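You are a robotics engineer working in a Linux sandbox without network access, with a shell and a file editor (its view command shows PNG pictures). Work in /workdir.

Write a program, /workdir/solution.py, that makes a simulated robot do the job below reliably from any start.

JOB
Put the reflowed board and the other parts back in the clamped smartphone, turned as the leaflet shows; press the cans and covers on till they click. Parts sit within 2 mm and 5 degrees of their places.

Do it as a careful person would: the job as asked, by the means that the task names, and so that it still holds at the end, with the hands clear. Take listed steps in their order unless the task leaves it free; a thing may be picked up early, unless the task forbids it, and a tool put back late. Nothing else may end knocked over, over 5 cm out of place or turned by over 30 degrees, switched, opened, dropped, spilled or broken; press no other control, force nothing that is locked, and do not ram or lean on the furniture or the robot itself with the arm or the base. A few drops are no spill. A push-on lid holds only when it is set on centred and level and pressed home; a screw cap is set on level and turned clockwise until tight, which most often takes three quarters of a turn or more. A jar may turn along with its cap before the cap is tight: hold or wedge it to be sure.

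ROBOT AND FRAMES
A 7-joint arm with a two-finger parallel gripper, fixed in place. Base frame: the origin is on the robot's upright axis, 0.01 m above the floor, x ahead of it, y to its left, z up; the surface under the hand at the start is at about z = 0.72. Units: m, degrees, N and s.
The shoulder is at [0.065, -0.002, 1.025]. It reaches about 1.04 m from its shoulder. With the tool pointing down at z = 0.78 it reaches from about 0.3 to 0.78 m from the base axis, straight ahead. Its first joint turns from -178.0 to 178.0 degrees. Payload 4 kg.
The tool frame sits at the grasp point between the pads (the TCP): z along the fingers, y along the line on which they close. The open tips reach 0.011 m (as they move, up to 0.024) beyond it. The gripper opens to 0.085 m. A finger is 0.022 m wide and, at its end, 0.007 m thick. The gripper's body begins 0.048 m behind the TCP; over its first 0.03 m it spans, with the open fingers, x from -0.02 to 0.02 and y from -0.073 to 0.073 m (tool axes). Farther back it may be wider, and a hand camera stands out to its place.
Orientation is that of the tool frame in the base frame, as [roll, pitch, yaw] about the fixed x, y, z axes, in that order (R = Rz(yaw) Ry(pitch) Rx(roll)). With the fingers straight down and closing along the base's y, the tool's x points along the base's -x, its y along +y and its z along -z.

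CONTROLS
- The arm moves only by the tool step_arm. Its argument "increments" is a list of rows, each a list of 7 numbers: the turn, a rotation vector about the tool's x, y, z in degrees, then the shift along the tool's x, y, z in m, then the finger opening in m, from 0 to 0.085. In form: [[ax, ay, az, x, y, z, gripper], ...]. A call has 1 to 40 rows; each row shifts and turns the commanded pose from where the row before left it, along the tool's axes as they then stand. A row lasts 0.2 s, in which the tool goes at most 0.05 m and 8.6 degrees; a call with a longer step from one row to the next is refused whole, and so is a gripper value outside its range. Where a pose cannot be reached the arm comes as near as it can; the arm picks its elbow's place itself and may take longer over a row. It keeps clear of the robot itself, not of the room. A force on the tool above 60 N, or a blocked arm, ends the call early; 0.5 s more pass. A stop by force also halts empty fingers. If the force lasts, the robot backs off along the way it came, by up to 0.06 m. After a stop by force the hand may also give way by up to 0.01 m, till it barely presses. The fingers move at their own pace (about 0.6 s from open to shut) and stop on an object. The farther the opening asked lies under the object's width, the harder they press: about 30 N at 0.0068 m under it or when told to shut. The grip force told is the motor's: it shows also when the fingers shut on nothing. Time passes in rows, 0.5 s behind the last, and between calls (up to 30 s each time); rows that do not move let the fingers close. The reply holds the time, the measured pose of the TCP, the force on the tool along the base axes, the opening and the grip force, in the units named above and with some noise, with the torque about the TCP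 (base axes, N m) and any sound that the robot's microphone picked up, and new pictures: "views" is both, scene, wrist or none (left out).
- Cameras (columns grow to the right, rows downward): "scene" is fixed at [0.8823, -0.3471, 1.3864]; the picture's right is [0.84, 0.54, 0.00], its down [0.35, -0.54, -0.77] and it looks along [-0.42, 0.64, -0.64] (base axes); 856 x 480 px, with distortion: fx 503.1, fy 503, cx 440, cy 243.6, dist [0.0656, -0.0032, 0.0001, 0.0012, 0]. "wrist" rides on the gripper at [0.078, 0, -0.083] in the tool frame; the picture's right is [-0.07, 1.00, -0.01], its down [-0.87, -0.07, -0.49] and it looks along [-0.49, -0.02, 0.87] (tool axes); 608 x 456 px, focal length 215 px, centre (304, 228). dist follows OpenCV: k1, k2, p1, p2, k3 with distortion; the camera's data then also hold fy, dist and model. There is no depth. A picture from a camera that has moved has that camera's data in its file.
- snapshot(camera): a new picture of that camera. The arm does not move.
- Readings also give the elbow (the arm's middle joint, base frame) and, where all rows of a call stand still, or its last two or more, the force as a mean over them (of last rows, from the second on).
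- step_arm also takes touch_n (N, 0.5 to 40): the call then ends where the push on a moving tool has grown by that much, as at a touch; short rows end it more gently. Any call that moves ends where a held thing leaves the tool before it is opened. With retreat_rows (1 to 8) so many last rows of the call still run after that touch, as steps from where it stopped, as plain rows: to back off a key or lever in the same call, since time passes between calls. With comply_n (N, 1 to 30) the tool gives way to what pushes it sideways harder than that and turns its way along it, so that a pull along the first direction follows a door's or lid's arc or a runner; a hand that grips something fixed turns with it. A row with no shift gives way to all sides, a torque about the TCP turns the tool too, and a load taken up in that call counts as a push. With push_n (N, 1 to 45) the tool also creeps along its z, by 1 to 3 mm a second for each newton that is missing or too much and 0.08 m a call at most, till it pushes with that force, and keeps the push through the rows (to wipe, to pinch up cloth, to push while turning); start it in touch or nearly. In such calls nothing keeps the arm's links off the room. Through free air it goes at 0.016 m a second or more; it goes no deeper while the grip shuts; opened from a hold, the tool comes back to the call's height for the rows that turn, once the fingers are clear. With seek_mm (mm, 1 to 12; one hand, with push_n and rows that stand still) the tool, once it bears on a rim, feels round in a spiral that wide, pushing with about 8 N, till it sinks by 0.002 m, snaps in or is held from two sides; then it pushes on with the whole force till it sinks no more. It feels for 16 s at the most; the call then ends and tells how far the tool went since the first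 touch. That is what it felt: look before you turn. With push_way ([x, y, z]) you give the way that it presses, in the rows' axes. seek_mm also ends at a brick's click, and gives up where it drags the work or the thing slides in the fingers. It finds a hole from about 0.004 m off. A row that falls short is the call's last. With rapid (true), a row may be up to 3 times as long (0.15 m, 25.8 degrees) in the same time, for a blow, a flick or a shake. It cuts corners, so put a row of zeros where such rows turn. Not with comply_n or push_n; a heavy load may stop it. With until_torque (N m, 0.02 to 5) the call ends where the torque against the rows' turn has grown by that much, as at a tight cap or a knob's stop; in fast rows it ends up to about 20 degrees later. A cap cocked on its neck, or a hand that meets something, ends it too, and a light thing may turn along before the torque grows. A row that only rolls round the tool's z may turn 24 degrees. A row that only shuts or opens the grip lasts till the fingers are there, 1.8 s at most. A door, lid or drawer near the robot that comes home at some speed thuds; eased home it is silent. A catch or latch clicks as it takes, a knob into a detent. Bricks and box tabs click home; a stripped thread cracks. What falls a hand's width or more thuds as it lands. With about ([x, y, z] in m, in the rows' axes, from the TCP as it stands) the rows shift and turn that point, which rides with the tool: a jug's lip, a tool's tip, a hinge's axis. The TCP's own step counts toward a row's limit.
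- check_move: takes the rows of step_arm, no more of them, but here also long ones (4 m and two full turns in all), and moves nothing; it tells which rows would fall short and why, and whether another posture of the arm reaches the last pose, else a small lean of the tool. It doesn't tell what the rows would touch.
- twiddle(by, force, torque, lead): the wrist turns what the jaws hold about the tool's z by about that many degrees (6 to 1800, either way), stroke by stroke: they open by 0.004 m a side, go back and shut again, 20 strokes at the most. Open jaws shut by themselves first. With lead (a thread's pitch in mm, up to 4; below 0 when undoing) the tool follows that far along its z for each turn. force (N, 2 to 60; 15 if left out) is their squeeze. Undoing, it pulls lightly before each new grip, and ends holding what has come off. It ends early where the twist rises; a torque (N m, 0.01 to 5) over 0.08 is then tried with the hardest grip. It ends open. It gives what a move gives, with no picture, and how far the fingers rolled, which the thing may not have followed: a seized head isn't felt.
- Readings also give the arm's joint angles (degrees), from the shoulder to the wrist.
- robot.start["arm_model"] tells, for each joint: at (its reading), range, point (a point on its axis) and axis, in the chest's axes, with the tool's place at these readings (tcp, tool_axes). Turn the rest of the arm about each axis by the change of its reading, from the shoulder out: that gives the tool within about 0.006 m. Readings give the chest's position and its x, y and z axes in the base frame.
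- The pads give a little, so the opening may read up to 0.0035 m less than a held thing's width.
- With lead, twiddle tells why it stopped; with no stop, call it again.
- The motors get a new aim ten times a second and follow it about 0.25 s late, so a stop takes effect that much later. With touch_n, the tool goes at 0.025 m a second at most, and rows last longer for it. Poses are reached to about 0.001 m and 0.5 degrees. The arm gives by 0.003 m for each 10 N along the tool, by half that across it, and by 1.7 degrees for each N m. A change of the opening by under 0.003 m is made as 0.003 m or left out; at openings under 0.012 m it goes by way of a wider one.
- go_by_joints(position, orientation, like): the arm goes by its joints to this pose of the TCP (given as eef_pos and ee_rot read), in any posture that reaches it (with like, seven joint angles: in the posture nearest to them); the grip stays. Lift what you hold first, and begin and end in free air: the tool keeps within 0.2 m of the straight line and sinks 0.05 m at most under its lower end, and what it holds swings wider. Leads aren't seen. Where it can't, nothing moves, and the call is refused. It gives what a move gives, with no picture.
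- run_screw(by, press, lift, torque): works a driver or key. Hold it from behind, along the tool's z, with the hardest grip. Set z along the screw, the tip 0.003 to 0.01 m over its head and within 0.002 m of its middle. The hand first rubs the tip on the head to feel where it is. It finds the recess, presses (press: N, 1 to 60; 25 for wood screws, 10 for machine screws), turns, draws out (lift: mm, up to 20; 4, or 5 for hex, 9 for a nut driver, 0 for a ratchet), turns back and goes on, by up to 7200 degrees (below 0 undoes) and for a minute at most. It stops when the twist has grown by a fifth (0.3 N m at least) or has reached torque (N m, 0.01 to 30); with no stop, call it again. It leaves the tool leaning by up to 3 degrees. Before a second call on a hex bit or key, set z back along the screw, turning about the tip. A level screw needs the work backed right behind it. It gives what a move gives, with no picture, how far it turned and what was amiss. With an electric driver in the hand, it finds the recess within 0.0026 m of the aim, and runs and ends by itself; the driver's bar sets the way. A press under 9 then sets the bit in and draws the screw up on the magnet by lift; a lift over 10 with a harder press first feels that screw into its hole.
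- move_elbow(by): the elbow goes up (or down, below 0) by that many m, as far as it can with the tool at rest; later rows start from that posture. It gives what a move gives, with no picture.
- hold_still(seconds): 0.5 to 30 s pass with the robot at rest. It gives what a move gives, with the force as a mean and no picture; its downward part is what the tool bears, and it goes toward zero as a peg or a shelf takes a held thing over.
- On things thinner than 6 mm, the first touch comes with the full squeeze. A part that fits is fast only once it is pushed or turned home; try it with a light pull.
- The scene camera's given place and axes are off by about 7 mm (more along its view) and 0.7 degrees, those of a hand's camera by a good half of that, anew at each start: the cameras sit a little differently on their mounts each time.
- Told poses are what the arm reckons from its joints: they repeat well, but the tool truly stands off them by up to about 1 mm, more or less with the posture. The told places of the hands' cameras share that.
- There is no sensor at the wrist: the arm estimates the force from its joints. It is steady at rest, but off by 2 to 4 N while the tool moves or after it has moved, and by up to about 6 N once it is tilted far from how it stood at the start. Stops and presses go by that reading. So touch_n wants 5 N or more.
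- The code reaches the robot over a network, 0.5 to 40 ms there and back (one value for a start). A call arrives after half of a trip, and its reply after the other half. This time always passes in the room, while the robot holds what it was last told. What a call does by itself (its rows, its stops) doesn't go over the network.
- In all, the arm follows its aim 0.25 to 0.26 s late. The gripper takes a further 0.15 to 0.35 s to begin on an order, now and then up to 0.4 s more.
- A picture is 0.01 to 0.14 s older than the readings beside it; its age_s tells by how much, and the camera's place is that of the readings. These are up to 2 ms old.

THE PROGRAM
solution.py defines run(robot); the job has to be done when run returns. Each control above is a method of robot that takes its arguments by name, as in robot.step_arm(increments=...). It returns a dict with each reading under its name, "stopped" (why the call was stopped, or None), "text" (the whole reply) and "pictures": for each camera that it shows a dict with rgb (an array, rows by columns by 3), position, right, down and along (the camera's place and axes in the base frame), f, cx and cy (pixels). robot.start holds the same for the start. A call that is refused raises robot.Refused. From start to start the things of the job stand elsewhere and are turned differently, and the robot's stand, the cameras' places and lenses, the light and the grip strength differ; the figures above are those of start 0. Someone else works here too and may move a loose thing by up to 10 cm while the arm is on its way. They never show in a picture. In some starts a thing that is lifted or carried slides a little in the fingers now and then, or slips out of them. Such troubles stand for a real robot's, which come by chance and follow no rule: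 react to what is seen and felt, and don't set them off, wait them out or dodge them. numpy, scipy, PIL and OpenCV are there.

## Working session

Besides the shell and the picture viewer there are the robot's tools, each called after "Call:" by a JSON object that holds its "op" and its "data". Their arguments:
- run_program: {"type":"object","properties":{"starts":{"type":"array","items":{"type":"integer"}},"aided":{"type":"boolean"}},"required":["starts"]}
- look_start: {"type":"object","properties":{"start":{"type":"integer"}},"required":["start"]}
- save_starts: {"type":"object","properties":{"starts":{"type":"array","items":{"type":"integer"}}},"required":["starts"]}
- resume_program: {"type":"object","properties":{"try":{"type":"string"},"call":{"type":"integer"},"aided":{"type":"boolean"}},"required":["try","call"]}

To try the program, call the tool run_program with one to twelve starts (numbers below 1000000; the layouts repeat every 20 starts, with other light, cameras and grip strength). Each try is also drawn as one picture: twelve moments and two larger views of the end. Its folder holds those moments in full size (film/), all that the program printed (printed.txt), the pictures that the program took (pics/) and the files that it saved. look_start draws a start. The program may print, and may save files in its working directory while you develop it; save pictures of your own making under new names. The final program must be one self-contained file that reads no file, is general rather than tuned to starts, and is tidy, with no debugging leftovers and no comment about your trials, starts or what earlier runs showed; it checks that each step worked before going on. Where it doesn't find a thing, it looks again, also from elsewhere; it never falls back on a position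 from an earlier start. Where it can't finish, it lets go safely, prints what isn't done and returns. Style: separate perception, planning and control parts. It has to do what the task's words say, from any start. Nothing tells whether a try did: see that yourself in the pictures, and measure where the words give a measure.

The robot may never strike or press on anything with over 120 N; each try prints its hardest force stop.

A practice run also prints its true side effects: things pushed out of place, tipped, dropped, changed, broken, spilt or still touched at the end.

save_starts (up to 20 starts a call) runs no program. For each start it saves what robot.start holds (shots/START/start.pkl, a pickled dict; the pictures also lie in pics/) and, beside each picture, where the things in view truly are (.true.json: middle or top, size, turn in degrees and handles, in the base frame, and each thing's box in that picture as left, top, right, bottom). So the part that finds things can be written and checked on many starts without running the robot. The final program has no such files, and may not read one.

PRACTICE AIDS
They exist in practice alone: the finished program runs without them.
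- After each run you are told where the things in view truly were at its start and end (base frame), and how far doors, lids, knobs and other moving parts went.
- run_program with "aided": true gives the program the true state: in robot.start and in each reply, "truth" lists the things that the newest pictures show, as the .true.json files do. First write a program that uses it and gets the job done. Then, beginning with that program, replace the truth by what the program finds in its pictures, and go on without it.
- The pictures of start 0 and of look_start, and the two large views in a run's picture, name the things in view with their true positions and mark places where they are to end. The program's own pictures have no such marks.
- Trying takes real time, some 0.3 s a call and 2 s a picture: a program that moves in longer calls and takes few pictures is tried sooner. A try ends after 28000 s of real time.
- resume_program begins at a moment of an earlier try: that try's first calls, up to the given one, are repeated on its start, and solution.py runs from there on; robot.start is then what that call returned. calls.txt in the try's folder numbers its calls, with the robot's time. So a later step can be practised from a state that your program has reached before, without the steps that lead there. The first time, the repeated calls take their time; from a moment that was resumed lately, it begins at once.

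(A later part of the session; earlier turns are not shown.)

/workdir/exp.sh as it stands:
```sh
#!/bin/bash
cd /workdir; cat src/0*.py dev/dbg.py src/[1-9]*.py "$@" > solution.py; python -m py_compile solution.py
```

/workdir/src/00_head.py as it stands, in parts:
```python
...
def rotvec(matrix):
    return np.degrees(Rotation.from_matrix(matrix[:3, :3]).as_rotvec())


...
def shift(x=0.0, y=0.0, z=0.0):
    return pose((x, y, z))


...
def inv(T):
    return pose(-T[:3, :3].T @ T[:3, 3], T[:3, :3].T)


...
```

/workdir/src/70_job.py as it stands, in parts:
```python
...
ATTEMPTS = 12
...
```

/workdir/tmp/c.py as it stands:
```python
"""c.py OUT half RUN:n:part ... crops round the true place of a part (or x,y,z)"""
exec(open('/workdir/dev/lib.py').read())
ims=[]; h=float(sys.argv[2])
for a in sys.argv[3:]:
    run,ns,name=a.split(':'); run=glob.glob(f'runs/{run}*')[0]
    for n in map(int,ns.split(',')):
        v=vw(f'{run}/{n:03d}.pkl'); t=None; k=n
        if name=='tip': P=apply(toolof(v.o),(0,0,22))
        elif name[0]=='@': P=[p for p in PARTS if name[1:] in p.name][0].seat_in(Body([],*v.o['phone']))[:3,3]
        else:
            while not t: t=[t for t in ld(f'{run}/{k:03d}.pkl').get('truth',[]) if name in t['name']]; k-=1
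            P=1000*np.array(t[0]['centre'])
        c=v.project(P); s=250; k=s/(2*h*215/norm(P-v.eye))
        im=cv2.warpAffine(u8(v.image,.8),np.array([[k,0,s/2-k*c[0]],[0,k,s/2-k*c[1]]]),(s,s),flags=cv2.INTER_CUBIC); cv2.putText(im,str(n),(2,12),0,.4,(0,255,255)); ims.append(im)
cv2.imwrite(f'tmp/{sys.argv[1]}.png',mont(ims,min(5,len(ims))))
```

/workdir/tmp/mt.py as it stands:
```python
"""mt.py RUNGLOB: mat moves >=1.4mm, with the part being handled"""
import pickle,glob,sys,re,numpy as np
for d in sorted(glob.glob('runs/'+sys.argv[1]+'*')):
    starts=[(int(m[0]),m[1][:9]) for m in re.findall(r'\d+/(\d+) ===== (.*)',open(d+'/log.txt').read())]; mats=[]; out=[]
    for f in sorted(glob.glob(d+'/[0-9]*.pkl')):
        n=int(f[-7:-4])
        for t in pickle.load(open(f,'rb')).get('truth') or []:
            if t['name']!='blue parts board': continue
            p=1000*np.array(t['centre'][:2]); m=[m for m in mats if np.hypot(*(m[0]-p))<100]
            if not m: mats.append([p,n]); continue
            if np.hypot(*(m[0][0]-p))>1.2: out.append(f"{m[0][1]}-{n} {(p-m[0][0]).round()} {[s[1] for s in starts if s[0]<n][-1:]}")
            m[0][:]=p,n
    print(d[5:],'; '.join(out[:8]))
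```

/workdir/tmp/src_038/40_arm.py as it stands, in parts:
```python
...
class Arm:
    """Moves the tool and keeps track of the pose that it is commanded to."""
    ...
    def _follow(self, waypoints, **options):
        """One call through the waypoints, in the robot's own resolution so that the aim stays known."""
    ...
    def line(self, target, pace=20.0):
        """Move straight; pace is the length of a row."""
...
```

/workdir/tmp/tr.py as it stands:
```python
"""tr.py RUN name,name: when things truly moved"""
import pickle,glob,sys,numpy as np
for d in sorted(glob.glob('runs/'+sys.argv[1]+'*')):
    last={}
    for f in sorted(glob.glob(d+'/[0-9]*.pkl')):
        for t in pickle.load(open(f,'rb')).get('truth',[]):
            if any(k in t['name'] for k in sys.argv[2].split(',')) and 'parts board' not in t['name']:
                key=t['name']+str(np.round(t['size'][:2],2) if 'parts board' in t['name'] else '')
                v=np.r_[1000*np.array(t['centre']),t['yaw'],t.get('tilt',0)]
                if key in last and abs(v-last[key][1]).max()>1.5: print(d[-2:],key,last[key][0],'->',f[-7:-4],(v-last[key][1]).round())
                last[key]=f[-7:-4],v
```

Call:
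{"op": "run_program", "data": {"starts": [85,79,70,62], "aided": true}}

```text
start 85: the program ran to its end; ended at 3893 s after 2837 calls; force stops 1, the hardest at 60 N; side effects: none; picture: runs/039_start85/film.png
truly, at the start (base frame, m): reflowed main board middle [0.544, 0.504, 0.751], turned 170.0 degrees; main camera middle [0.516, 0.455, 0.753], turned -59.0 degrees; wide camera middle [0.478, 0.487, 0.752], turned -34.0 degrees; audio jack middle [0.443, 0.447, 0.752], turned 45.0 degrees; loudspeaker middle [0.484, 0.417, 0.752], turned 147.0 degrees; port board middle [0.432, 0.374, 0.751], turned -179.0 degrees; phone battery middle [0.788, 0.184, 0.752], turned 104.0 degrees; card tray middle [0.616, 0.159, 0.75], turned -72.0 degrees; large shield can middle [0.498, 0.547, 0.749], turned -39.0 degrees; small shield can middle [0.453, 0.586, 0.749], turned -136.0 degrees; board cover middle [0.697, 0.166, 0.749], turned 101.0 degrees; lower cover middle [0.368, 0.428, 0.749], turned 143.0 degrees; back cover middle [0.796, 0.013, 0.744], turned 89.0 degrees; blue parts board middle [0.437, 0.477, 0.743], turned -41.0 degrees
truly, at the end (base frame, m): loudspeaker middle [0.539, 0.508, 0.752], turned -41.0 degrees; back cover middle [0.611, 0.323, 0.767], turned -47.0 degrees; blue parts board middle [0.724, 0.12, 0.743], turned -77.0 degrees; blue parts board middle [0.439, 0.476, 0.743], turned -41.0 degrees; leaflet middle [0.867, 0.451, 0.87], turned -49.0 degrees
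Not done: the loudspeaker is not fitted, because the fingers did not get hold of it.

start 79: the program ran to its end; ended at 4118 s after 2927 calls; force stops 0; side effects: none; picture: runs/039_start79/film.png
truly, at the start (base frame, m): reflowed main board middle [0.382, 0.548, 0.754], turned -43.0 degrees; main camera middle [0.313, 0.518, 0.756], turned 0.0 degrees; wide camera middle [0.357, 0.489, 0.756], turned -51.0 degrees; macro camera middle [0.271, 0.553, 0.755], turned 136.0 degrees; earpiece middle [0.195, 0.536, 0.755], turned 118.0 degrees; coin motor middle [0.235, 0.505, 0.755], turned -36.0 degrees; audio jack middle [0.278, 0.474, 0.755], turned 50.0 degrees; loudspeaker middle [0.324, 0.438, 0.755], turned -43.0 degrees; port board middle [0.272, 0.387, 0.755], turned 138.0 degrees; phone battery middle [0.651, 0.355, 0.755], turned 141.0 degrees; card tray middle [0.496, 0.247, 0.754], turned 103.0 degrees; large shield can middle [0.329, 0.588, 0.752], turned 150.0 degrees; small shield can middle [0.275, 0.627, 0.752], turned -122.0 degrees; board cover middle [0.572, 0.288, 0.752], turned 129.0 degrees; lower cover middle [0.196, 0.447, 0.752], turned -25.0 degrees; back cover middle [0.671, 0.212, 0.751], turned 119.0 degrees
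truly, at the end (base frame, m): port board middle [0.355, 0.54, 0.746], turned -78.0 degrees; card tray middle [0.512, 0.409, 0.766], turned -40.0 degrees; back cover middle [0.47, 0.394, 0.772], turned -40.0 degrees; blue parts board middle [0.623, 0.258, 0.746], turned -52.0 degrees; blue parts board middle [0.27, 0.511, 0.746], turned -40.0 degrees; leaflet middle [0.658, 0.616, 0.862], turned -41.0 degrees
Not done: the port board is not fitted, because it is nowhere to be seen.

start 70: the program ran to its end; ended at 3408 s after 2553 calls; force stops 0; side effects: none; picture: runs/039_start70/film.png
truly, at the start (base frame, m): reflowed main board middle [0.682, 0.223, 0.75], turned 53.0 degrees; main camera middle [0.611, 0.219, 0.751], turned -95.0 degrees; wide camera middle [0.623, 0.273, 0.751], turned -95.0 degrees; macro camera middle [0.634, 0.324, 0.751], turned -110.0 degrees; selfie camera middle [0.645, 0.378, 0.75], turned 74.0 degrees; earpiece middle [0.588, 0.392, 0.75], turned 90.0 degrees; coin motor middle [0.577, 0.337, 0.75], turned -102.0 degrees; audio jack middle [0.566, 0.285, 0.75], turned -16.0 degrees; loudspeaker middle [0.559, 0.238, 0.75], turned -108.0 degrees; port board middle [0.488, 0.253, 0.75], turned -93.0 degrees; phone battery middle [0.702, -0.108, 0.75], turned -98.0 degrees; card tray middle [0.516, -0.085, 0.749], turned -94.0 degrees; large shield can middle [0.69, 0.285, 0.747], turned 83.0 degrees; small shield can middle [0.704, 0.348, 0.747], turned -13.0 degrees; board cover middle [0.599, -0.101, 0.747], turned 97.0 degrees; lower cover middle [0.509, 0.349, 0.747], turned 84.0 degrees
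truly, at the end (base frame, m): main camera middle [0.67, 0.101, 0.766], turned -90.0 degrees; wide camera middle [0.655, 0.101, 0.766], turned -90.0 degrees; macro camera middle [0.641, 0.101, 0.765], turned -93.0 degrees; selfie camera middle [0.674, 0.078, 0.765], turned -3.0 degrees; earpiece middle [0.674, 0.06, 0.765], turned 89.0 degrees; audio jack middle [0.546, 0.106, 0.765], turned -90.0 degrees; loudspeaker middle [0.547, 0.055, 0.765], turned -90.0 degrees; phone battery middle [0.593, 0.078, 0.765], turned -90.0 degrees; card tray middle [0.645, 0.055, 0.761], turned -90.0 degrees; board cover middle [0.648, 0.069, 0.766], turned 90.0 degrees; lower cover middle [0.547, 0.083, 0.766], turned 90.0 degrees; back cover middle [0.521, 0.014, 0.744], turned -113.0 degrees; blue parts board middle [0.616, -0.158, 0.741], turned -94.0 degrees; blue parts board middle [0.593, 0.307, 0.741], turned -102.0 degrees; leaflet middle [0.884, 0.04, 0.87], turned -91.0 degrees
Not done: the back cover is not fitted, because it slipped out of the fingers.

start 62: the program ran to its end; ended at 4133 s after 2899 calls; force stops 0; side effects: none; picture: runs/039_start62/film.png
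truly, at the start (base frame, m): reflowed main board middle [0.468, 0.378, 0.752], turned -25.0 degrees; main camera middle [0.437, 0.313, 0.753], turned 131.0 degrees; wide camera middle [0.401, 0.349, 0.753], turned -32.0 degrees; macro camera middle [0.364, 0.383, 0.753], turned -63.0 degrees; selfie camera middle [0.322, 0.417, 0.752], turned 108.0 degrees; earpiece middle [0.286, 0.371, 0.752], turned -31.0 degrees; coin motor middle [0.325, 0.338, 0.752], turned -39.0 degrees; audio jack middle [0.365, 0.305, 0.752], turned 47.0 degrees; loudspeaker middle [0.41, 0.269, 0.752], turned -60.0 degrees; port board middle [0.355, 0.222, 0.752], turned 137.0 degrees; phone battery middle [0.741, 0.09, 0.752], turned 118.0 degrees; card tray middle [0.58, -0.003, 0.751], turned -73.0 degrees; large shield can middle [0.421, 0.413, 0.75], turned -33.0 degrees; small shield can middle [0.371, 0.454, 0.75], turned 54.0 degrees; board cover middle [0.656, 0.043, 0.749], turned 117.0 degrees; lower cover middle [0.287, 0.283, 0.749], turned 142.0 degrees
truly, at the end (base frame, m): card tray middle [0.603, 0.108, 0.738], turned -175.0 degrees; back cover middle [0.564, 0.196, 0.769], turned -51.0 degrees; blue parts board middle [0.699, 0.003, 0.743], turned -58.0 degrees; blue parts board middle [0.359, 0.338, 0.743], turned -39.0 degrees; leaflet middle [0.689, 0.492, 0.861], turned -50.0 degrees
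Not done: the card tray is not fitted, because the fingers did not get hold of it.
```

```bash
cd /workdir; export OMP_NUM_THREADS=1; python dev/st.py 039 | cut -c1-1000 | awk '{ if (length($0)>260) print; else print substr($0,1,130) }'
```

```text
62 REFLOWED MAIN BOARD #21 @-60,47,-29 t15 q0.8 see15 pinch40>25(t0,d4.3)|#31 @-195,41,-15 t0 q0.9 see0 grasp(d6.1)
62 SMALL SHIELD CAN #43 @-61,23,-28 t0 q1.0 see2 drag0|#53 @-83,25,-28 t0 q1.0 see5 shove-0.0,25|#63 @-86,5,-28 t0 q1.0 see4 pinch
62 LARGE SHIELD CAN #87 @-68,59,-28 t180 q0.7 see176 pinch55>55(t180,d1.9) tch-0.4|#97 @-196,40,-15 t180 q0.9 see178 pinch68>42(t7
62 PORT BOARD #159 @-141,-107,-23 t180 q0.7 see180 pinch0>0(t180,d3.2) tch-0.6|#171 @-196,40,-15 t180 q0.7 see177 pinch68>42(t70,d
62 LOUDSPEAKER #215 @-120,-28,-28 t180 q0.7 see173 pinch55>40(t85,d4.4) tch0.0|#225 @-191,38,-15 t90 q0.7 see89 pinch68>5(t17,d16.
62 PHONE BATTERY #247 @74,25,-29 t7 q0.9 see7 grasp(d3.8)
62 LOWER COVER #257 @-71,-68,-28 t180 q0.7 see176 pinch68>42(t70,d1.1) tch9.4 !way|#269 q0.7 see175 pinch68>42(t70,d1.1) tch9.1 !way|#279 q0.6 see175 shove0.0,24|#289 @-75,-85,-28 t180 q0.7 see177 pinch68>42(t70,d2.0) tch2.0 gap-2.0 !nohold|#299 @-76,-85,-28 t180 q0.8 see176 pinch68>42(t70,d2.0) tch1.8 gap-2.8 !nohold|#309 q0.7 see175 shove0.4,24|#319 @? q0.7 see174 pinch40>40(t180,d3.1) tch-0.7|#329 @188,68,-16 t180 q0.7 see176 pinch68>42(t70,d3.1) tch-0.6 gap-2.3 !nohold|#339 @188,66,-16 t180 q0.7 see176 pinch68>42(t70,d3.1) tch-0.4|#349 @185,68,-16 t0 q1.0 see1 pinch25>25(t0,d3.1) tch-0.1|#359 @-237,-154,-17 t0 q1.0 see2 grasp(d7.1)
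62 BOARD COVER #371 @153,-16,-23 t13 q0.8 see12 pinch13>25(t0,d4.7)|#381 @170,-24,-18 t0 q0.9 see2 grasp(d7.1)
62 CARD TRAY #395 @66,-61,-29 t1 q0.8 see1 pinch55>55(t0,d1.6) tch-0.3 gap-2.0 !nohold|#405 @72,-49,-29 t1 q0.9 see1 pinch55>55(t0,d1.6) tch-1.1 gap-2.0 !nohold|#415 @75,-43,-29 t1 q0.9 see1 pinch55>55(t0,d1.6) tch-1.0 gap-1.7 !nohold|#425 @80,-36,-29 t1 q0.9 see1 pinch55>55(t0,d1.6) tch0.0 gap-1.7 !nohold|#435 @83,-30,-29 t1 q0.8 see1 pinch55>55(t0,d1.6) tch-0.2 gap-2.0 !nohold|#445 @87,-25,-29 t1 q0.8 see1 pinch55>55(t0,d1.6) tch-1.1 gap-1.7 !nohold|#455 @89,-24,-29 t1 q0.8 see1 pinch55>55(t0,d1.6) tch-0.2 gap-5.2 !nohold|#465 @91,-17,-29 t1 q0.8 see1 pinch55>55(t0,d1.6) tch-0.3 gap-1.7 !nohold|#475 @96,-12,-29 t1 q0.8 see1 pinch55>55(t0,d1.6) tch-1.1 gap-4.4 !nohold|#485 @98,-6,-29 t1 q0.8 see1 pinch40>40(t0,d2.7) tch0.0 gap-2.3 !nohold|#495 @97,-7,-29 t1 q0.8 see1 shove1.4,25
62 BACK COVER #508 @230,-116,-23 t7 q0.9 see8 grasp(d4.0) gap-1.6 !nohold|#512 @231,-116,-23 t0 q0.8 see1 grasp(d4.9)
70 REFLOWED MAIN BOARD #21 @-66,55,-29 t11 q0.8 see11 pinch18>25(t0,d3.1) tch0.3|#33 @-139,71,-15 t0 q0.9 see1 grasp(d6.1)
70 SMALL SHIELD CAN #45 @-103,61,-24 t180 q0.8 see178 pinch55>55(t180,d1.9) tch-0.7|#55 @-140,71,-15 t180 q0.8 see176 pinch68>42(t70,d1.9) tch-0.4 tch2.3|#65 @-156,66,-15 t180 q0.8 see176 pinch68>42(t70,d1.9) tch-0.6 tch5.5|#75 @-145,69,-15 t90 q0.8 see90 pinch0>68(t22,d13.4) tch-0.5 tch10.5|#85 @-141,71,-15 t0 q1.0 see2 pinch68>68(t0,d1.9) tch-0.2|#95 @-258,89,-16 t0 q1.1 see5 grasp(d7.8)
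70 LARGE SHIELD CAN #109 @-71,74,-29 t180 q0.8 see180 pinch55>55(t180,d1.9) tch-0.4|#119 @-140,71,-15 t180 q0.8 see174 pinch68>42(
70 PORT BOARD #185 @-90,-73,-29 t0 q0.9 see4 pinch55>55(t0,d2.6) tch-1.1 gap10.4 !nohold|#195 q0.9 see3 pinch40>40(t0,d2.6) tch-0.
70 LOUDSPEAKER #229 @-146,-46,-15 t0 q0.9 see4 grasp(d5.5)
70 PHONE BATTERY #239 @64,23,-29 t11 q0.7 see11 grasp(d3.2)
70 LOWER COVER #251 @-92,-44,-29 t180 q0.7 see174 pinch25>25(t180,d3.2) tch0.1|#261 @174,91,-15 t180 q0.8 see174 pinch68>42(t70,d3
70 BOARD COVER #293 @51,30,-29 t35 q0.8 see35 grasp(d7.2)
70 CARD TRAY #307 @60,-25,-31 t160 q0.8 see161 drag0|#317 @62,-27,-31 t160 q0.7 see165 pinch30>40(t180,d2.5) tch0.0|#327 @175,91,-16 t178 q0.9 see177 pinch68>42(t70,d1.9) tch-0.3 tch2.8|#337 @176,91,-16 t1 q0.9 see1 pinch40>40(t0,d2.7) tch0.0|#347 @153,-85,-16 t0 q1.0 see4 grasp(d7.4)
70 BACK COVER #357 @? q1.0 shove0.6,25|#367 q1.0 shove0.6,25|#377 q0.9 shove1.8,24|#387 q1.0 shove1.4,24|#397 q1.0 grasp(d4.2) !slip|#401 q1.0 grasp(d4.2) !slip|#405 q1.0 grasp(d3.9) !slip|#409 q0.9 grasp(d4.7) !slip|#413 q0.9 grasp(d4.5) tch-1.3 !slip|#417 q0.9 shove1.0,24|#427 q1.0 grasp(d4.1) tch-0.5 !slip
79 REFLOWED MAIN BOARD #21 @-29,44,0 t0 q0.8 see0 pinch68>68(t0,d1.3) tch-0.8 tch7.6|#31 @-153,57,-15 t0 q0.9 see1 grasp(d6.1)
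79 SMALL SHIELD CAN #41 @-58,53,-28 t0 q0.9 see4 pinch55>55(t0,d1.9) tch-0.2|#53 @-279,50,-17 t0 q0.9 see2 grasp(d7.9)
79 LARGE SHIELD CAN #65 @-188,59,-23 t180 q0.6 see180 pinch55>55(t180,d1.9) tch-0.9|#75 @-153,56,-15 t180 q0.8 see179 pinch68>42(t70,d1.9) tch-0.3 tch3.4|#85 @-152,57,-15 t0 q1.0 see1 pinch68>68(t0,d1.9) tch1.8 gap-2.5 !nohold|#95 q1.0 see1 pinch68>68(t0,d1.9) tch1.9 gap-3.1 !nohold|#105 @-152,56,-15 t0 q1.1 see0 shove2.1,24|#115 @-151,49,-17 t7 q1.1 see7 pinch47>40(t0,d3.4) tch3.4|#125 @-217,54,-17 t5 q1.0 see4 grasp(d7.9)
79 WIDE CAMERA #205 @-100,-7,-28 t0 q0.8 see2 shove1.2,25|#215 @-99,-28,-28 t0 q0.8 see5 pinch0>0(t0,d5.0) tch0.5|#225 @-150,56,-1
79 SELFIE CAMERA #279 @-157,57,-15 t180 q0.6 see179 shove0.3,25|#289 @-162,35,-23 t0 q0.5 see178 shove0.9,25|#299 @-183,36,-23 t0 
79 PORT BOARD #317 @-136,-145,-23 t180 q0.7 see174 pinch25>25(t180,d3.3) tch-1.1|#327 @-149,56,-15 t180 q0.6 see179 shove0.5,25|#337 @-137,43,-23 t143 q0.3 see179 pinch0>0(t180,d3.3) tch-0.8|#347 @-153,55,-15 t180 q0.7 see178 shove1.8,25|#357 @-167,43,-25 t138 25x !it is nowhere to be se
79 LOUDSPEAKER #430 @-126,-58,-23 t40 q0.9 see40 pinch1>40(t0,d6.4) tch4.6|#440 @-149,57,-15 t0 q1.0 see4 grasp(d4.4) tch-0.1
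79 PHONE BATTERY #450 @51,26,-27 t26 q0.7 see25 grasp(d5.8)
79 LOWER COVER #460 @-68,-86,-28 t180 q0.6 see178 pinch0>0(t180,d3.2) tch-0.3|#472 @154,79,-15 t180 q0.7 see172 pinch69>42(t70,d2.1) tch3.8 !way|#482 q0.8 see172 pinch7>0(t180,d4.4) tch-1.3 tch4.6|#492 @153,79,-15 t180 q0.8 see173 pinch7>0(t180,d4.2) tch-0.2 tch2.9|#502 @154,79,-15 t180 q0.8 see172 pinch8>0(t180,d4.5) tch-0.2 tch3.4|#512 @153,80,-15 t180 q0.8 see173 pinch7>0(t180,d4.4) tch-1.6 tch4.7|#522 @153,79,-15 t180 q0.8 see174 pinch68>42(t70,d3.2) tch-0.1|#532 @152,80,-15 t0 q1.0 see2 pinch0>0(t0,d3.2) tch-0.1|#542 @-236,-122,-18 t0 q1.0 see1 grasp(d7.2)
79 BOARD COVER #554 @115,-4,-24 t12 q0.9 see11 pinch14>25(t0,d5.2)|#564 @137,-15,-18 t0 q0.9 see1 grasp(d7.2)
79 CARD TRAY #578 @57,-53,-30 t22 q0.8 see160 pinch21>40(t180,d3.4) tch0.2|#588 @153,80,-16 t1 q0.8 see1 pinch55>55(t0,d2.8) tch-0
79 BACK COVER #606 @? q0.8 see20 grasp(d6.4)
85 REFLOWED MAIN BOARD #21 @-151,73,-28 t16 q0.9 see15 shove3.3,17|#31 @-155,64,-26 t15 q0.9 see14 pinch38>25(t0,d4.1) tch-1.6 tch
85 SMALL SHIELD CAN #53 @-91,50,-29 t0 q0.9 see5 pinch55>55(t0,d1.7) tch-0.2|#63 @-305,68,-17 t6 q1.0 see7 grasp(d7.7)
85 LARGE SHIELD CAN #75 @-214,71,-24 t180 q0.7 see179 pinch55>55(t180,d1.7) tch-1.3|#85 @-179,78,-15 t180 q0.8 see177 pinch68>42(t70,d1.7) gap8.4 !nohold|#95 @-180,77,-15 t180 q0.9 see176 pinch68>42(t70,d1.7) tch-0.9|#105 @-177,77,-15 t0 q1.0 see2 pinch68>68(t0,d1.7) tch1.0 gap-2.5 !nohold|#115 q1.1 see1 shove1.7,25|#125 @-180,69,-15 t0 q1.1 see1 pinch68>68(t0,d1.7) tch0.1 gap-2.1 !nohold|#135 @-180,74,-15 t0 q1.1 see1 shove0.5,25|#145 @-169,56,-24 t16 q1.0 see15 shove0.1,25|#155 @-158,53,-24 t0 q1.1 see1 shove1.3,25|#165 @-143,56,-24 t0 q1.1 see0 pinch55>55(t0,d1.7) tch-1.3|#175 @-241,73,-17 t4 q1.0 see5 grasp(d6.5)
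85 PORT BOARD #217 @-47,-46,-21 t0 q0.9 see1 pinch68>68(t0,d2.4) tch1.5 gap-6.8 !nohold|#227 @-47,-45,-21 t0 q0.9 see2 pinch68>68(t0,d2.4) tch1.3 gap-2.3 !nohold|#237 @-47,-48,-21 t0 q0.8 see2 drag0 !the arm was stopped (s|#247 @-47,-49,-21 t0 q0.9 see1 shove0.3,25|#257 @-61,-31,-29 t25 q0.7 see23 pinch63>40(t0,d2.9) tch0.6|#267 @-164,-99,-15 t0 q0.7 see2 grasp(d5.0) drag0
85 LOUDSPEAKER #291 @-136,-51,-24 t180 q0.7 see172 pinch55>36(t89,d4.2) tch-0.8|#301 @-172,78,-15 t90 q0.8 see88 shove0.5,26|#311 @-161,54,-24 t180 q0.8 see173 pinch55>36(t89,d4.2) tch-1.3|#321 @-171,79,-15 t90 q0.8 see90 pinch0>68(t22,d15.0) gap10.7 !nohold|#331 @-172,80,-15 t90 q0.6 see88 shove0.6,26|#341 @-159,76,-24 t180 q0.8 see174 pinch0>68(t112,d4.2) tch-0.9|#351 @-170,89,-15 t180 q0.8 see179 pinch68>19(t93,d4.2) tch1.8|#361 @-186,79,-15 t90 q0.8 see90 pinch0>68(t22,d15.0) gap11.4 !nohold|#371 q0.6 see90 shove1.1,25|#381 @-183,51,-24 t90 q0.7 see89 pinch55>55(t90,d15.0) tch-0.9|#391 @-178,77,-15 t90 q0.7 see90 shove9.5,25
85 PHONE BATTERY #406 @73,2,-29 t12 q0.9 see11 grasp(d5.1) tch-1.0
85 LOWER COVER #416 @-66,-52,-29 t166 q0.7 see167 pinch36>25(t180,d4.9) tch-0.9 tch2.9|#428 @229,35,-16 t180 q0.8 see176 pinch68>4
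85 BOARD COVER #460 @159,-31,-24 t11 q0.9 see10 grasp(d3.7)
85 CARD TRAY #472 @120,-100,-26 t37 q0.9 see32 pinch8>40(t0,d3.3) gap2.0|#482 @128,-110,-16 t0 q0.9 see5 grasp(d6.5)
85 BACK COVER #490 @365,-80,-29 t4 q0.9 see4 grasp(d5.6) tch-0.0 !slip|#494 @314,-51,-24 t4 q0.8 see4 grasp(d5.8)
```

```bash
cd /workdir && export OMP_NUM_THREADS=1; grep -nE "^[0-9]+/(93|103) " runs/039_start79/log.txt | grep -v " mat " | cut -c1-200; cat tmp/cl.py; python tmp/tr.py 039_start79 wide | cut -c1-300; python tmp/tr.py 039_start79 selfie | cut -c1-300; python dev/lg.py 039_start79 -p "wide" | grep -vE "search|earlier|mat " | cut -c1-200 | head -12;  python dev/lg.py 039_start70 -p "back" | grep -vE "search|earlier|mat |=====" | cut -c1-170 | head -40
```

```text
119:498/93 pinch 68. 9.983 to 68. 80.059 tilt 0 0 depth 1.921
120:509/93 touched 1.829 [-4.2 -2.3 0.9]
121:514/93 gripped [2.29 0.67 0.51 -0.22 -0.1 0.09] -2.521 0
122:514/93 TROUBLE the fingers did not get hold of it
123:515/93 opened 2.7 0 [-3.7 -2.1 -1]
124:522/93 ===== large shield can 51.046
128:542/103 pinch 68. 9.866 to 68. 80.059 tilt 0 0 depth 1.921
129:553/103 touched 1.929 [-3.8 -2.6 3.2]
130:558/103 gripped [1.99 0.49 -0.21 -0.18 -0.1 0.07] -3.121 0
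131:558/103 TROUBLE the fingers did not get hold of it
132:559/103 opened 3.3 0 [-3.5 -2.7 1.5]
133:566/103 ===== large shield can 54.409
"""cl.py RUN a b: calls a..b as fingertip positions in the phone's frame"""
exec(open('/workdir/dev/lib.py').read())
import re
d=glob.glob(f'runs/{sys.argv[1]}*')[0]; P,S=ld(d+'/012.pkl')['phone']; L=open(d+'/calls_log.txt').read().split('\n'); print('scale',round(S,3))
for r in sys.argv[2:]:
  a,b=map(int,(r.split('-')*2)[:2])
  for l in L[a:b+1]:
    g=[np.array(x.replace(',',' ').split(),float) for x in re.findall(r'\[(.*?)\]',l)[:4]]; gap,sq=map(float,re.search(r'gap (\S+) (\S+)',l).groups())
    T=inv(P)@pose(g[0],Rotation.from_euler('xyz',g[2],degrees=True).as_matrix())
    print(l.split()[0],apply(T,Z*tip_length(gap)).round(1),'head',round(wrap(bearing(T[:3,1])+90)),'slant',round(180-tilt_of(T)),'err',g[1].round(1),'F',g[3],gap,sq,l.split(str(sq),1)[-1][-60:] if '|' in l or 'heard' in l else '')
79 wide camera 127 -> 128 [ 20. -27. -10. 138.  49.]
79 wide camera 203 -> 204 [  5.  -4.  -4.   6. -49.]
79 wide camera 213 -> 214 [-14. -18.   0. -12.   0.]
79 wide camera 223 -> 224 [ 17. 105.  14.  30.   0.]
79 wide camera 227 -> 228 [ 96. -98.  31. -60.   0.]
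79 wide camera 228 -> 229 [  0.   0. -16.  -1.   0.]
79 selfie camera 018 -> 022 [ 2. -1.  0.  0.  0.]
79 selfie camera 127 -> 134 [  0.  -6.  -9.  -8. 180.]
79 selfie camera 272 -> 278 [ 154.  -30.    9. -110.    0.]
79 selfie camera 282 -> 288 [ -19.  -14.   -9.  136. -180.]
79 selfie camera 292 -> 298 [-17.  15.   0.   5.   0.]
79 selfie camera 301 -> 302 [ 168. -105.   40. -141.    0.]
79 selfie camera 302 -> 303 [  0.   1. -16.   0.   0.]
## 039_start79 57 attempts
729/132 ===== wide camera 65.056
731/133 recognise wide camera None None
871/203 pinch 40. -120.558 to 15. -82.471 tilt 90. 35. depth 5.342
882/203 touched -0.703 [0.6 1.3 2.6]
887/203 gripped [-0.45 0.17 0.15 0.04 -0.1 -0.17] -2.503 0.1
887/203 TROUBLE the fingers did not get hold of it
888/203 opened 3.3 0.1 [1.5 1.8 1.8]
893/203 ===== wide camera 92.874
942/213 shove 1.161 24.78 [2.02 -24.92 0.01]
944/213 ===== wide camera 100.44
964/223 pinch 0 -62.289 to 0 -38.339 tilt 0 0 depth 4.986
## 039_start70 55 attempts
2126/351 recognise back cover [0.69 0.99 336 0.96 0.88 0.85] None
2126/351 grasp [0 26 16.78] 90 lean 8.54e-07 depth 6.28 cost 3.438
2130/353 measure 0.964 615 None level -27.097
2142/353 gripped [0.05 -2.11 0.49 0.33 -0.11 0.04] 0.354 16.9
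2148/353 FAULT 0.814 [57.51 20.17 15.5]
2149/353 TROUBLE it slipped out of the fingers
2150/353 opened 2.8 0.1 [0.4 -3.7 -0.8]
2205/365 shove 0.56 25.272 [-3.87 -24.7 -0.01]
2256/375 shove 0.602 24.956 [-3.26 -24.79 -0.01]
2306/385 shove 1.782 24.35 [-2.52 -24.87 -0.01]
2356/395 shove 1.36 24.122 [-2.68 -24.86 -0.01]
2362/397 grasp [-0.27 -51.97 18.85] 90 lean 8.54e-07 depth 4.198 cost 9.683
2366/399 measure 0.972 396 None level -25.232
2377/399 gripped [0.72 1.85 1.07 -0.52 -0.09 0.05] 0.354 17.8
2379/399   ! stopped in row 5: the held thing left the tool; the commanded pose is now the measured one
2380/399 TROUBLE it slipped out of the fingers
2381/399 opened 3.9 0 [0.6 -0.7 -1.5]
2387/401 grasp [-0.23 52.11 18.83] 90 lean 1.21e-06 depth 4.217 cost 9.628
2391/403 measure 0.956 541 None level -23.141
2400/403 gripped [0.83 1.28 1.5 -0.4 0.09 -0.05] 0.354 17.5
2402/403   ! stopped in row 5: the held thing left the tool; the commanded pose is now the measured one
2403/403 TROUBLE it slipped out of the fingers
2404/403 opened 3.2 0.1 [0 -0.2 -2.1]
2410/405 grasp [-0.27 52.11 19.16] 90 lean 0 depth 3.889 cost 10.61
2414/407 measure 0.967 543 None level -23.311
2423/407 gripped [0.08 1.78 1.16 -0.69 -0.12 -0.14] 0.354 17.5
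2425/407   ! stopped in row 5: the held thing left the tool; the commanded pose is now the measured one
2426/407 TROUBLE it slipped out of the fingers
2427/407 opened 3.2 0.1 [-1.3 -0.9 -2.1]
2433/409 grasp [-0.19 -51.93 18.36] 90 lean 0 depth 4.688 cost 8.215
2437/411 measure 0.968 405 None level -23.599
2448/411 gripped [0.32 -0.07 1.02 -0.43 0.07 -0.22] -0.146 17.7
2450/411   ! stopped in row 5: the held thing left the tool; the commanded pose is now the measured one
2451/411 TROUBLE it slipped out of the fingers
2452/411 opened 3.2 0.1 [0.2 -0.9 -1.1]
2458/413 grasp [-0.2 52.1 18.54] 90 lean 1.71e-06 depth 4.51 cost 8.748
2462/415 measure 0.959 542 None level -23.476
2470/415 touched -1.305 [-0.4 -1.1 1.4]
2472/415 gripped [-0.03 -0.09 0.01 0.1 0.3 -0.06] -0.146 16.7
```

```bash
cd /workdir
export OMP_NUM_THREADS=1; for d in runs/03[4-9]*; do awk -v d=$d '/===== back/{b=1} b&&/ grasp /{printf "%s %s %s %s %s %s %s %s; ", d,$3,$4,$6,$7,$8,$9,$10} b&&/TROUBLE|FAULT/{printf "%s %s %s; ",$2,$3,$4} END{print ""}' $d/log.txt | sed 's/runs\///g' | cut -c1-260; done | grep -E "5[12]\.|TROU"; grep -nE "^[0-9]+/127 " runs/039_start79/log.txt | cut -c1-200
```

```text
035_start87 [-0.06 -0 90 lean 0 depth 5.269; TROUBLE the arm; TROUBLE the arm; TROUBLE the arm; TROUBLE the arm; TROUBLE the arm; TROUBLE the arm; TROUBLE the arm; TROUBLE the arm; TROUBLE the arm; TROUBLE the arm; TROUBLE the arm; TROUBLE the arm; 
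035_start95 [0 22.5 90 lean 0 depth 6.196; TROUBLE the fingers; 035_start95 [-0 45 90 lean 0 depth 6.196; 
036_start56 [0 53.94 90 lean 27. depth 5.997; TROUBLE a pose; 036_start56 [-0.07 29.03 90 lean 24. depth 4.977; 
036_start95 [0 26 90 lean 0 depth 6.167; TROUBLE something is; 036_start95 [0 52 90 lean 8.54e-07 depth 6.167; 
039_start62 [0 26 90 lean 0 depth 6.199; FAULT 0.181 [236.91; TROUBLE it slipped; 039_start62 [-0.3 52.02 90 lean 8.54e-07 depth 3.983; TROUBLE the fingers; 039_start62 [-0 -26 90 lean 1.21e-06 depth 4.896; 
039_start70 [0 26 90 lean 8.54e-07 depth 6.28; FAULT 0.814 [57.51; TROUBLE it slipped; 039_start70 [-0.27 -51.97 90 lean 8.54e-07 depth 4.198; TROUBLE it slipped; 039_start70 [-0.23 52.11 90 lean 1.21e-06 depth 4.217; TROUBLE it slipped; 039_start70 [-0.27 52.
039_start79 [0 0 90 lean 1.21e-06 depth 6.435; FAULT 0.829 [49.38; TROUBLE it slipped; 039_start79 [0 0 90 lean 0 depth 6.435; 
039_start85 [0 52 -90 lean 0 depth 5.789; TROUBLE something is; 039_start85 [0.01 15.95 -90 lean 3. depth 5.6; FAULT 0.161 [304.01; TROUBLE it slipped; 039_start85 [0 52 90 lean 8.54e-07 depth 5.789; 
150:680/127 measure 0.871 224 [-0.2 -0.1 2 0 0.5 5] level -14.328
151:691/127 gripped [-0 0.57 -0.24 -0.1 -0.1 -0.54] -0.121 17.8
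```

```bash
cd /workdir && export OMP_NUM_THREADS=1; python tmp/cl.py 039_start79 503-514 | cut -c1-150
```

```text
scale 1.067
503 [-161.3   55.7   79.5] head 109 slant 68 err [-66.6 -20.8  -0.7] F [-6.3 -3.1  0.1] 85.2 0.0 
504 [-164.9   65.8   75.3] head 109 slant 68 err [-0.2 -0.2 -0.3] F [-6.  -3.1  0. ] 39.6 0.0 
505 [-164.7   66.2    1.1] head 109 slant 68 err [ 0.2 -0.  -0.1] F [-4.8 -3.5  0.7] 39.6 0.1 
506 [-164.8   66.    -2. ] head 109 slant 68 err [ 0.1 -0.1 -0.4] F [-3.5 -2.1  0.4] 39.6 0.0 
507 [-164.7   66.3   -3.8] head 109 slant 68 err [0.3 0.1 0.5] F [-3.5 -2.   1.6] 39.6 0.1 
508 [-164.7   67.5   -4.8] head 109 slant 68 err [1.1 1.  2.3] F [-2.3 -1.2  4.1] 39.6 0.0 
509 [-164.7   67.5   -4.4] head 109 slant 68 err [-0.   0.  -0.1] F [-4.2 -2.3  0.9] 39.6 0.0 
510 [-164.8   68.1   -4.8] head 109 slant 68 err [-0.  -0.1 -0.2] F [-4.4 -2.1 -0.6] 33.6 0.0 
511 [-164.9   68.2   -4.9] head 109 slant 68 err [-0.  -0.1 -0.2] F [-4.5 -2.2 -0.6] 30.9 0.1 
512 [-164.9   68.5   -5. ] head 109 slant 68 err [-0.  -0.1 -0.2] F [-4.5 -2.1 -0.8] 27.6 0.0 
513 [-165.1   68.7   -4.8] head 109 slant 68 err [-0.  0. -0.] F [-3.5 -2.  -0.4] 24.9 0.0 
514 [-165.1   68.7   -4.8] head 109 slant 68 err [-0.  0. -0.] F [-3.3 -2.  -0.3] 24.9 0.0 
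```

```bash
cd /workdir && cat > dev/exp20.py <<'EOF'


def run(robot):
    arm = Arm(robot); o = robot.start
    print('start', o['force'], o['wrist_torque'], o['joint angles'], o['elbow'])
    T = arm.tool
    for dz in 3, 1, -1, -3, -5:
        arm.line(shift(z=dz) @ T); o = arm.reply
        print(dz, (arm.tool - T)[:3, 3].round(1), o['force'], o['wrist_torque'], rotvec(arm.tool @ inv(T)).round(2))
        if dz == -1:
            arm._follow([arm.aim], views='both')
            for c in 'scene', 'wrist': cv2.imwrite(f'my_{c}.png', arm.reply['pictures'][c]['rgb'][..., ::-1])
    print(T.round(2))
    arm.line(shift(z=20) @ T)
EOF
./exp.sh dev/exp20.py; sed -n 506,511p runs/039_start79/calls.txt | cut -c1-200
```

```text
506 721.3 s step_arm
507 722.0 s step_arm
508 722.7 s step_arm
509 723.4 s step_arm
510 724.5 s step_arm
511 725.8 s step_arm
```

Call:
{"op": "resume_program", "data": {"try": "039_start79", "call": 509, "aided": true}}

```text
start 79: the program ran to its end; ended at 729 s after 7 calls; force stops 0; side effects: none; picture: runs/040_start79/film.png
truly, at the start (base frame, m): reflowed main board middle [0.382, 0.548, 0.754], turned -43.0 degrees; main camera middle [0.313, 0.518, 0.756], turned 0.0 degrees; wide camera middle [0.357, 0.489, 0.756], turned -51.0 degrees; macro camera middle [0.271, 0.553, 0.755], turned 136.0 degrees; earpiece middle [0.195, 0.536, 0.755], turned 118.0 degrees; coin motor middle [0.235, 0.505, 0.755], turned -36.0 degrees; audio jack middle [0.278, 0.474, 0.755], turned 50.0 degrees; loudspeaker middle [0.324, 0.438, 0.755], turned -43.0 degrees; port board middle [0.272, 0.387, 0.755], turned 138.0 degrees; phone battery middle [0.651, 0.355, 0.755], turned 141.0 degrees; card tray middle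 [0.496, 0.247, 0.754], turned 103.0 degrees; large shield can middle [0.329, 0.588, 0.752], turned 150.0 degrees; small shield can middle [0.275, 0.627, 0.752], turned -122.0 degrees; board cover middle [0.572, 0.288, 0.752], turned 129.0 degrees; lower cover middle [0.196, 0.447, 0.752], turned -25.0 degrees; back cover middle [0.671, 0.212, 0.751], turned 119.0 degrees
truly, at the end (base frame, m): reflowed main board middle [0.503, 0.42, 0.769], turned -40.0 degrees; wide camera middle [0.358, 0.488, 0.756], turned -52.0 degrees; macro camera middle [0.272, 0.552, 0.755], turned 136.0 degrees; loudspeaker middle [0.324, 0.436, 0.755], turned -43.0 degrees; port board middle [0.272, 0.387, 0.755], turned 138.0 degrees; phone battery middle [0.651, 0.355, 0.755], turned 141.0 degrees; card tray middle [0.496, 0.247, 0.754], turned 103.0 degrees; large shield can middle [0.384, 0.546, 0.754], turned -111.0 degrees; small shield can middle [0.497, 0.434, 0.771], turned -40.0 degrees; board cover middle [0.572, 0.288, 0.752], turned 129.0 degrees; back cover middle [0.671, 0.212, 0.751], turned 119.0 degrees; blue parts board middle [0.27, 0.506, 0.746], turned -36.0 degrees; leaflet middle [0.658, 0.616, 0.862], turned -41.0 degrees; blue parts board middle [0.623, 0.258, 0.746], turned -52.0 degrees
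start [-4.2, -2.3, 0.9] [0.08, -0.33, -0.51] [49.4, 65.1, -1.6, 122.1, 17.5, -74.2, 3.8] [0.3132, 0.2861, 1.2017]
3 [-0.1 -0.1  3.3] [-4.0, -2.6, -0.6] [0.18, -0.38, -0.56] [ 0.09 -0.04  0.1 ]
1 [ 0.  -0.2  1.3] [-3.4, -3.6, -0.9] [0.24, -0.39, -0.35] [ 0.19 -0.07  0.1 ]
-1 [-0.1 -0.1 -0.2] [-3.2, -3.0, 2.8] [-0.13, -0.22, -0.33] [-0.08  0.07  0.09]
-3 [ 0.   0.1 -1.1] [-3.0, -2.9, 4.6] [-0.21, -0.16, -0.34] [-0.35  0.22  0.09]
-5 [ 1.   0.9 -1.6] [-0.5, -2.1, 5.4] [-0.25, -0.09, -0.11] [-0.35  0.22  0.09]
[[  0.14   0.93   0.34 379.5 ]
 [  0.35  -0.36   0.86 532.6 ]
 [  0.93   0.    -0.38 773.5 ]
 [  0.     0.     0.     1.  ]]
```

```bash
cd /workdir && python -c "
import cv2,numpy as np
a=cv2.imread('runs/040_start79/my_scene.png'); b=cv2.imread('runs/040_start79/my_wrist.png')
cv2.imwrite('tmp/k113.png',np.hstack([cv2.resize(a[30:258,250:554],(608,456),interpolation=cv2.INTER_CUBIC),b]))"
```

```text
(no output)
```

View /workdir/tmp/k113.png

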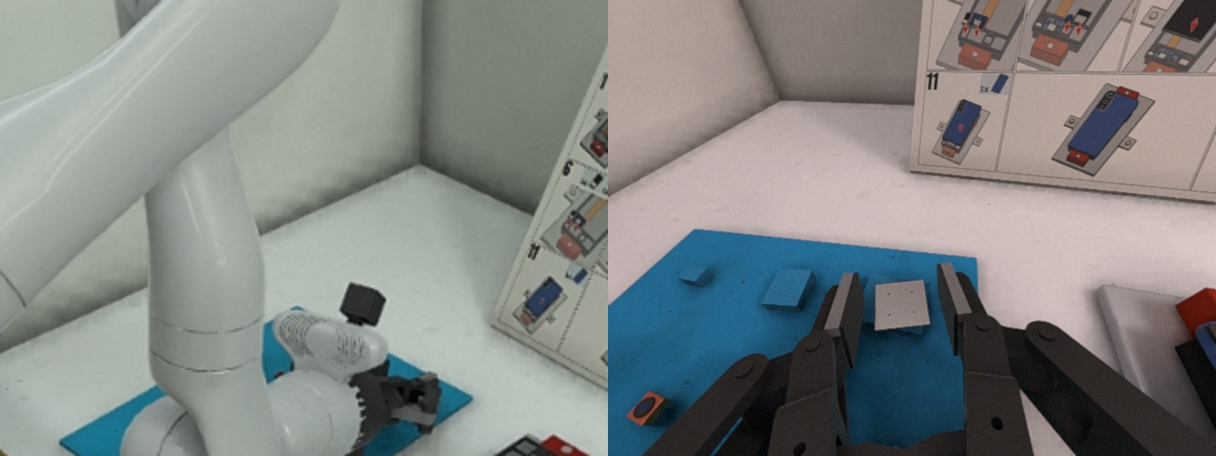

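```bash
cd /workdir; export OMP_NUM_THREADS=1; python tmp/mt.py 039_start79 | cut -c1-1200; python tmp/cl.py 039_start79 682-697 | cut -c1-130; python tmp/c.py k114 40 "039_start79:125,127:large sh" "039_start79:114,115:large sh"
```

```text
039_start79 
scale 1.067
682 [-232.3   57.7   10.5] head -180 slant 0 err [ 0.1 -0.1  0.3] F [0.5 1.  1.2] 39.6 0.0 
683 [-232.6   57.7  -13.4] head -180 slant 0 err [-0.   0.1 -0.6] F [ 0.9  1.2 -0.9] 39.6 0.0 
684 [-232.4   57.6  -15.8] head -180 slant 0 err [-0.  -0.1 -0.5] F [ 0.9  1.1 -0.2] 39.6 0.1 
685 [-232.5   57.3  -18.6] head -180 slant 0 err [-0.2 -0.3 -0.8] F [ 1.2 -0.9 -0.8] 39.6 0.0 
686 [-232.4   57.2  -20.6] head -180 slant 0 err [-0.2 -0.4 -0.3] F [ 2.  -1.  -0.5] 39.6 0.1 
687 [-232.5   57.5  -22.7] head -180 slant 0 err [-0.1 -0.1 -0. ] F [ 0.8 -1.1 -0.2] 39.6 0.0 
688 [-232.5   57.5  -23.3] head -180 slant 0 err [-0.1 -0.1 -0. ] F [ 0.8 -1.2 -0.2] 34.8 0.0 
689 [-232.5   57.5  -23.6] head -180 slant 0 err [-0.1 -0.1 -0. ] F [ 0.8 -1.  -0.1] 31.5 0.0 
690 [-232.6   57.7  -23.8] head -180 slant 0 err [-0.   0.1  0.1] F [ 1.4 -0.4  0. ] 27.9 0.2 
691 [-232.5   58.3  -23.7] head -180 slant 0 err [0.4 0.4 0.2] F [ 1.3 -1.  -0.1] 27.3 17.8 
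692 [-232.5   58.4  -18.8] head -180 slant 0 err [ 0.4  0.5 -0.9] F [-0.9 -0.7 -3.9] 27.3 18.0 
693 [-232.7   58.3   15.9] head 180 slant 0 err [0.1 0.5 0.6] F [-1.   0.3 -2.3] 27.3 18.1 
694 [15.7 42.2 15. ] head -180 slant 0 err [ 180.5 -171.1   -0.1] F [-2.3  1.9 -0.2] 27.3 16.9 
695 [15.7 42.1 15. ] head -180 slant 0 err [-0.2  0.2  0. ] F [-2.3  1.8  0. ] 27.3 17.1 
696 [15.6 42.2 15. ] head -180 slant 0 err [-0.2  0.3  0. ] F [-2.3  2.  -0.1] 27.3 17.1 
697 [15.8 41.9 12.6] head -180 slant 0 err [-0.3 -0.1  0. ] F [-2.3  1.  -0.2] 27.3 17.0 
```

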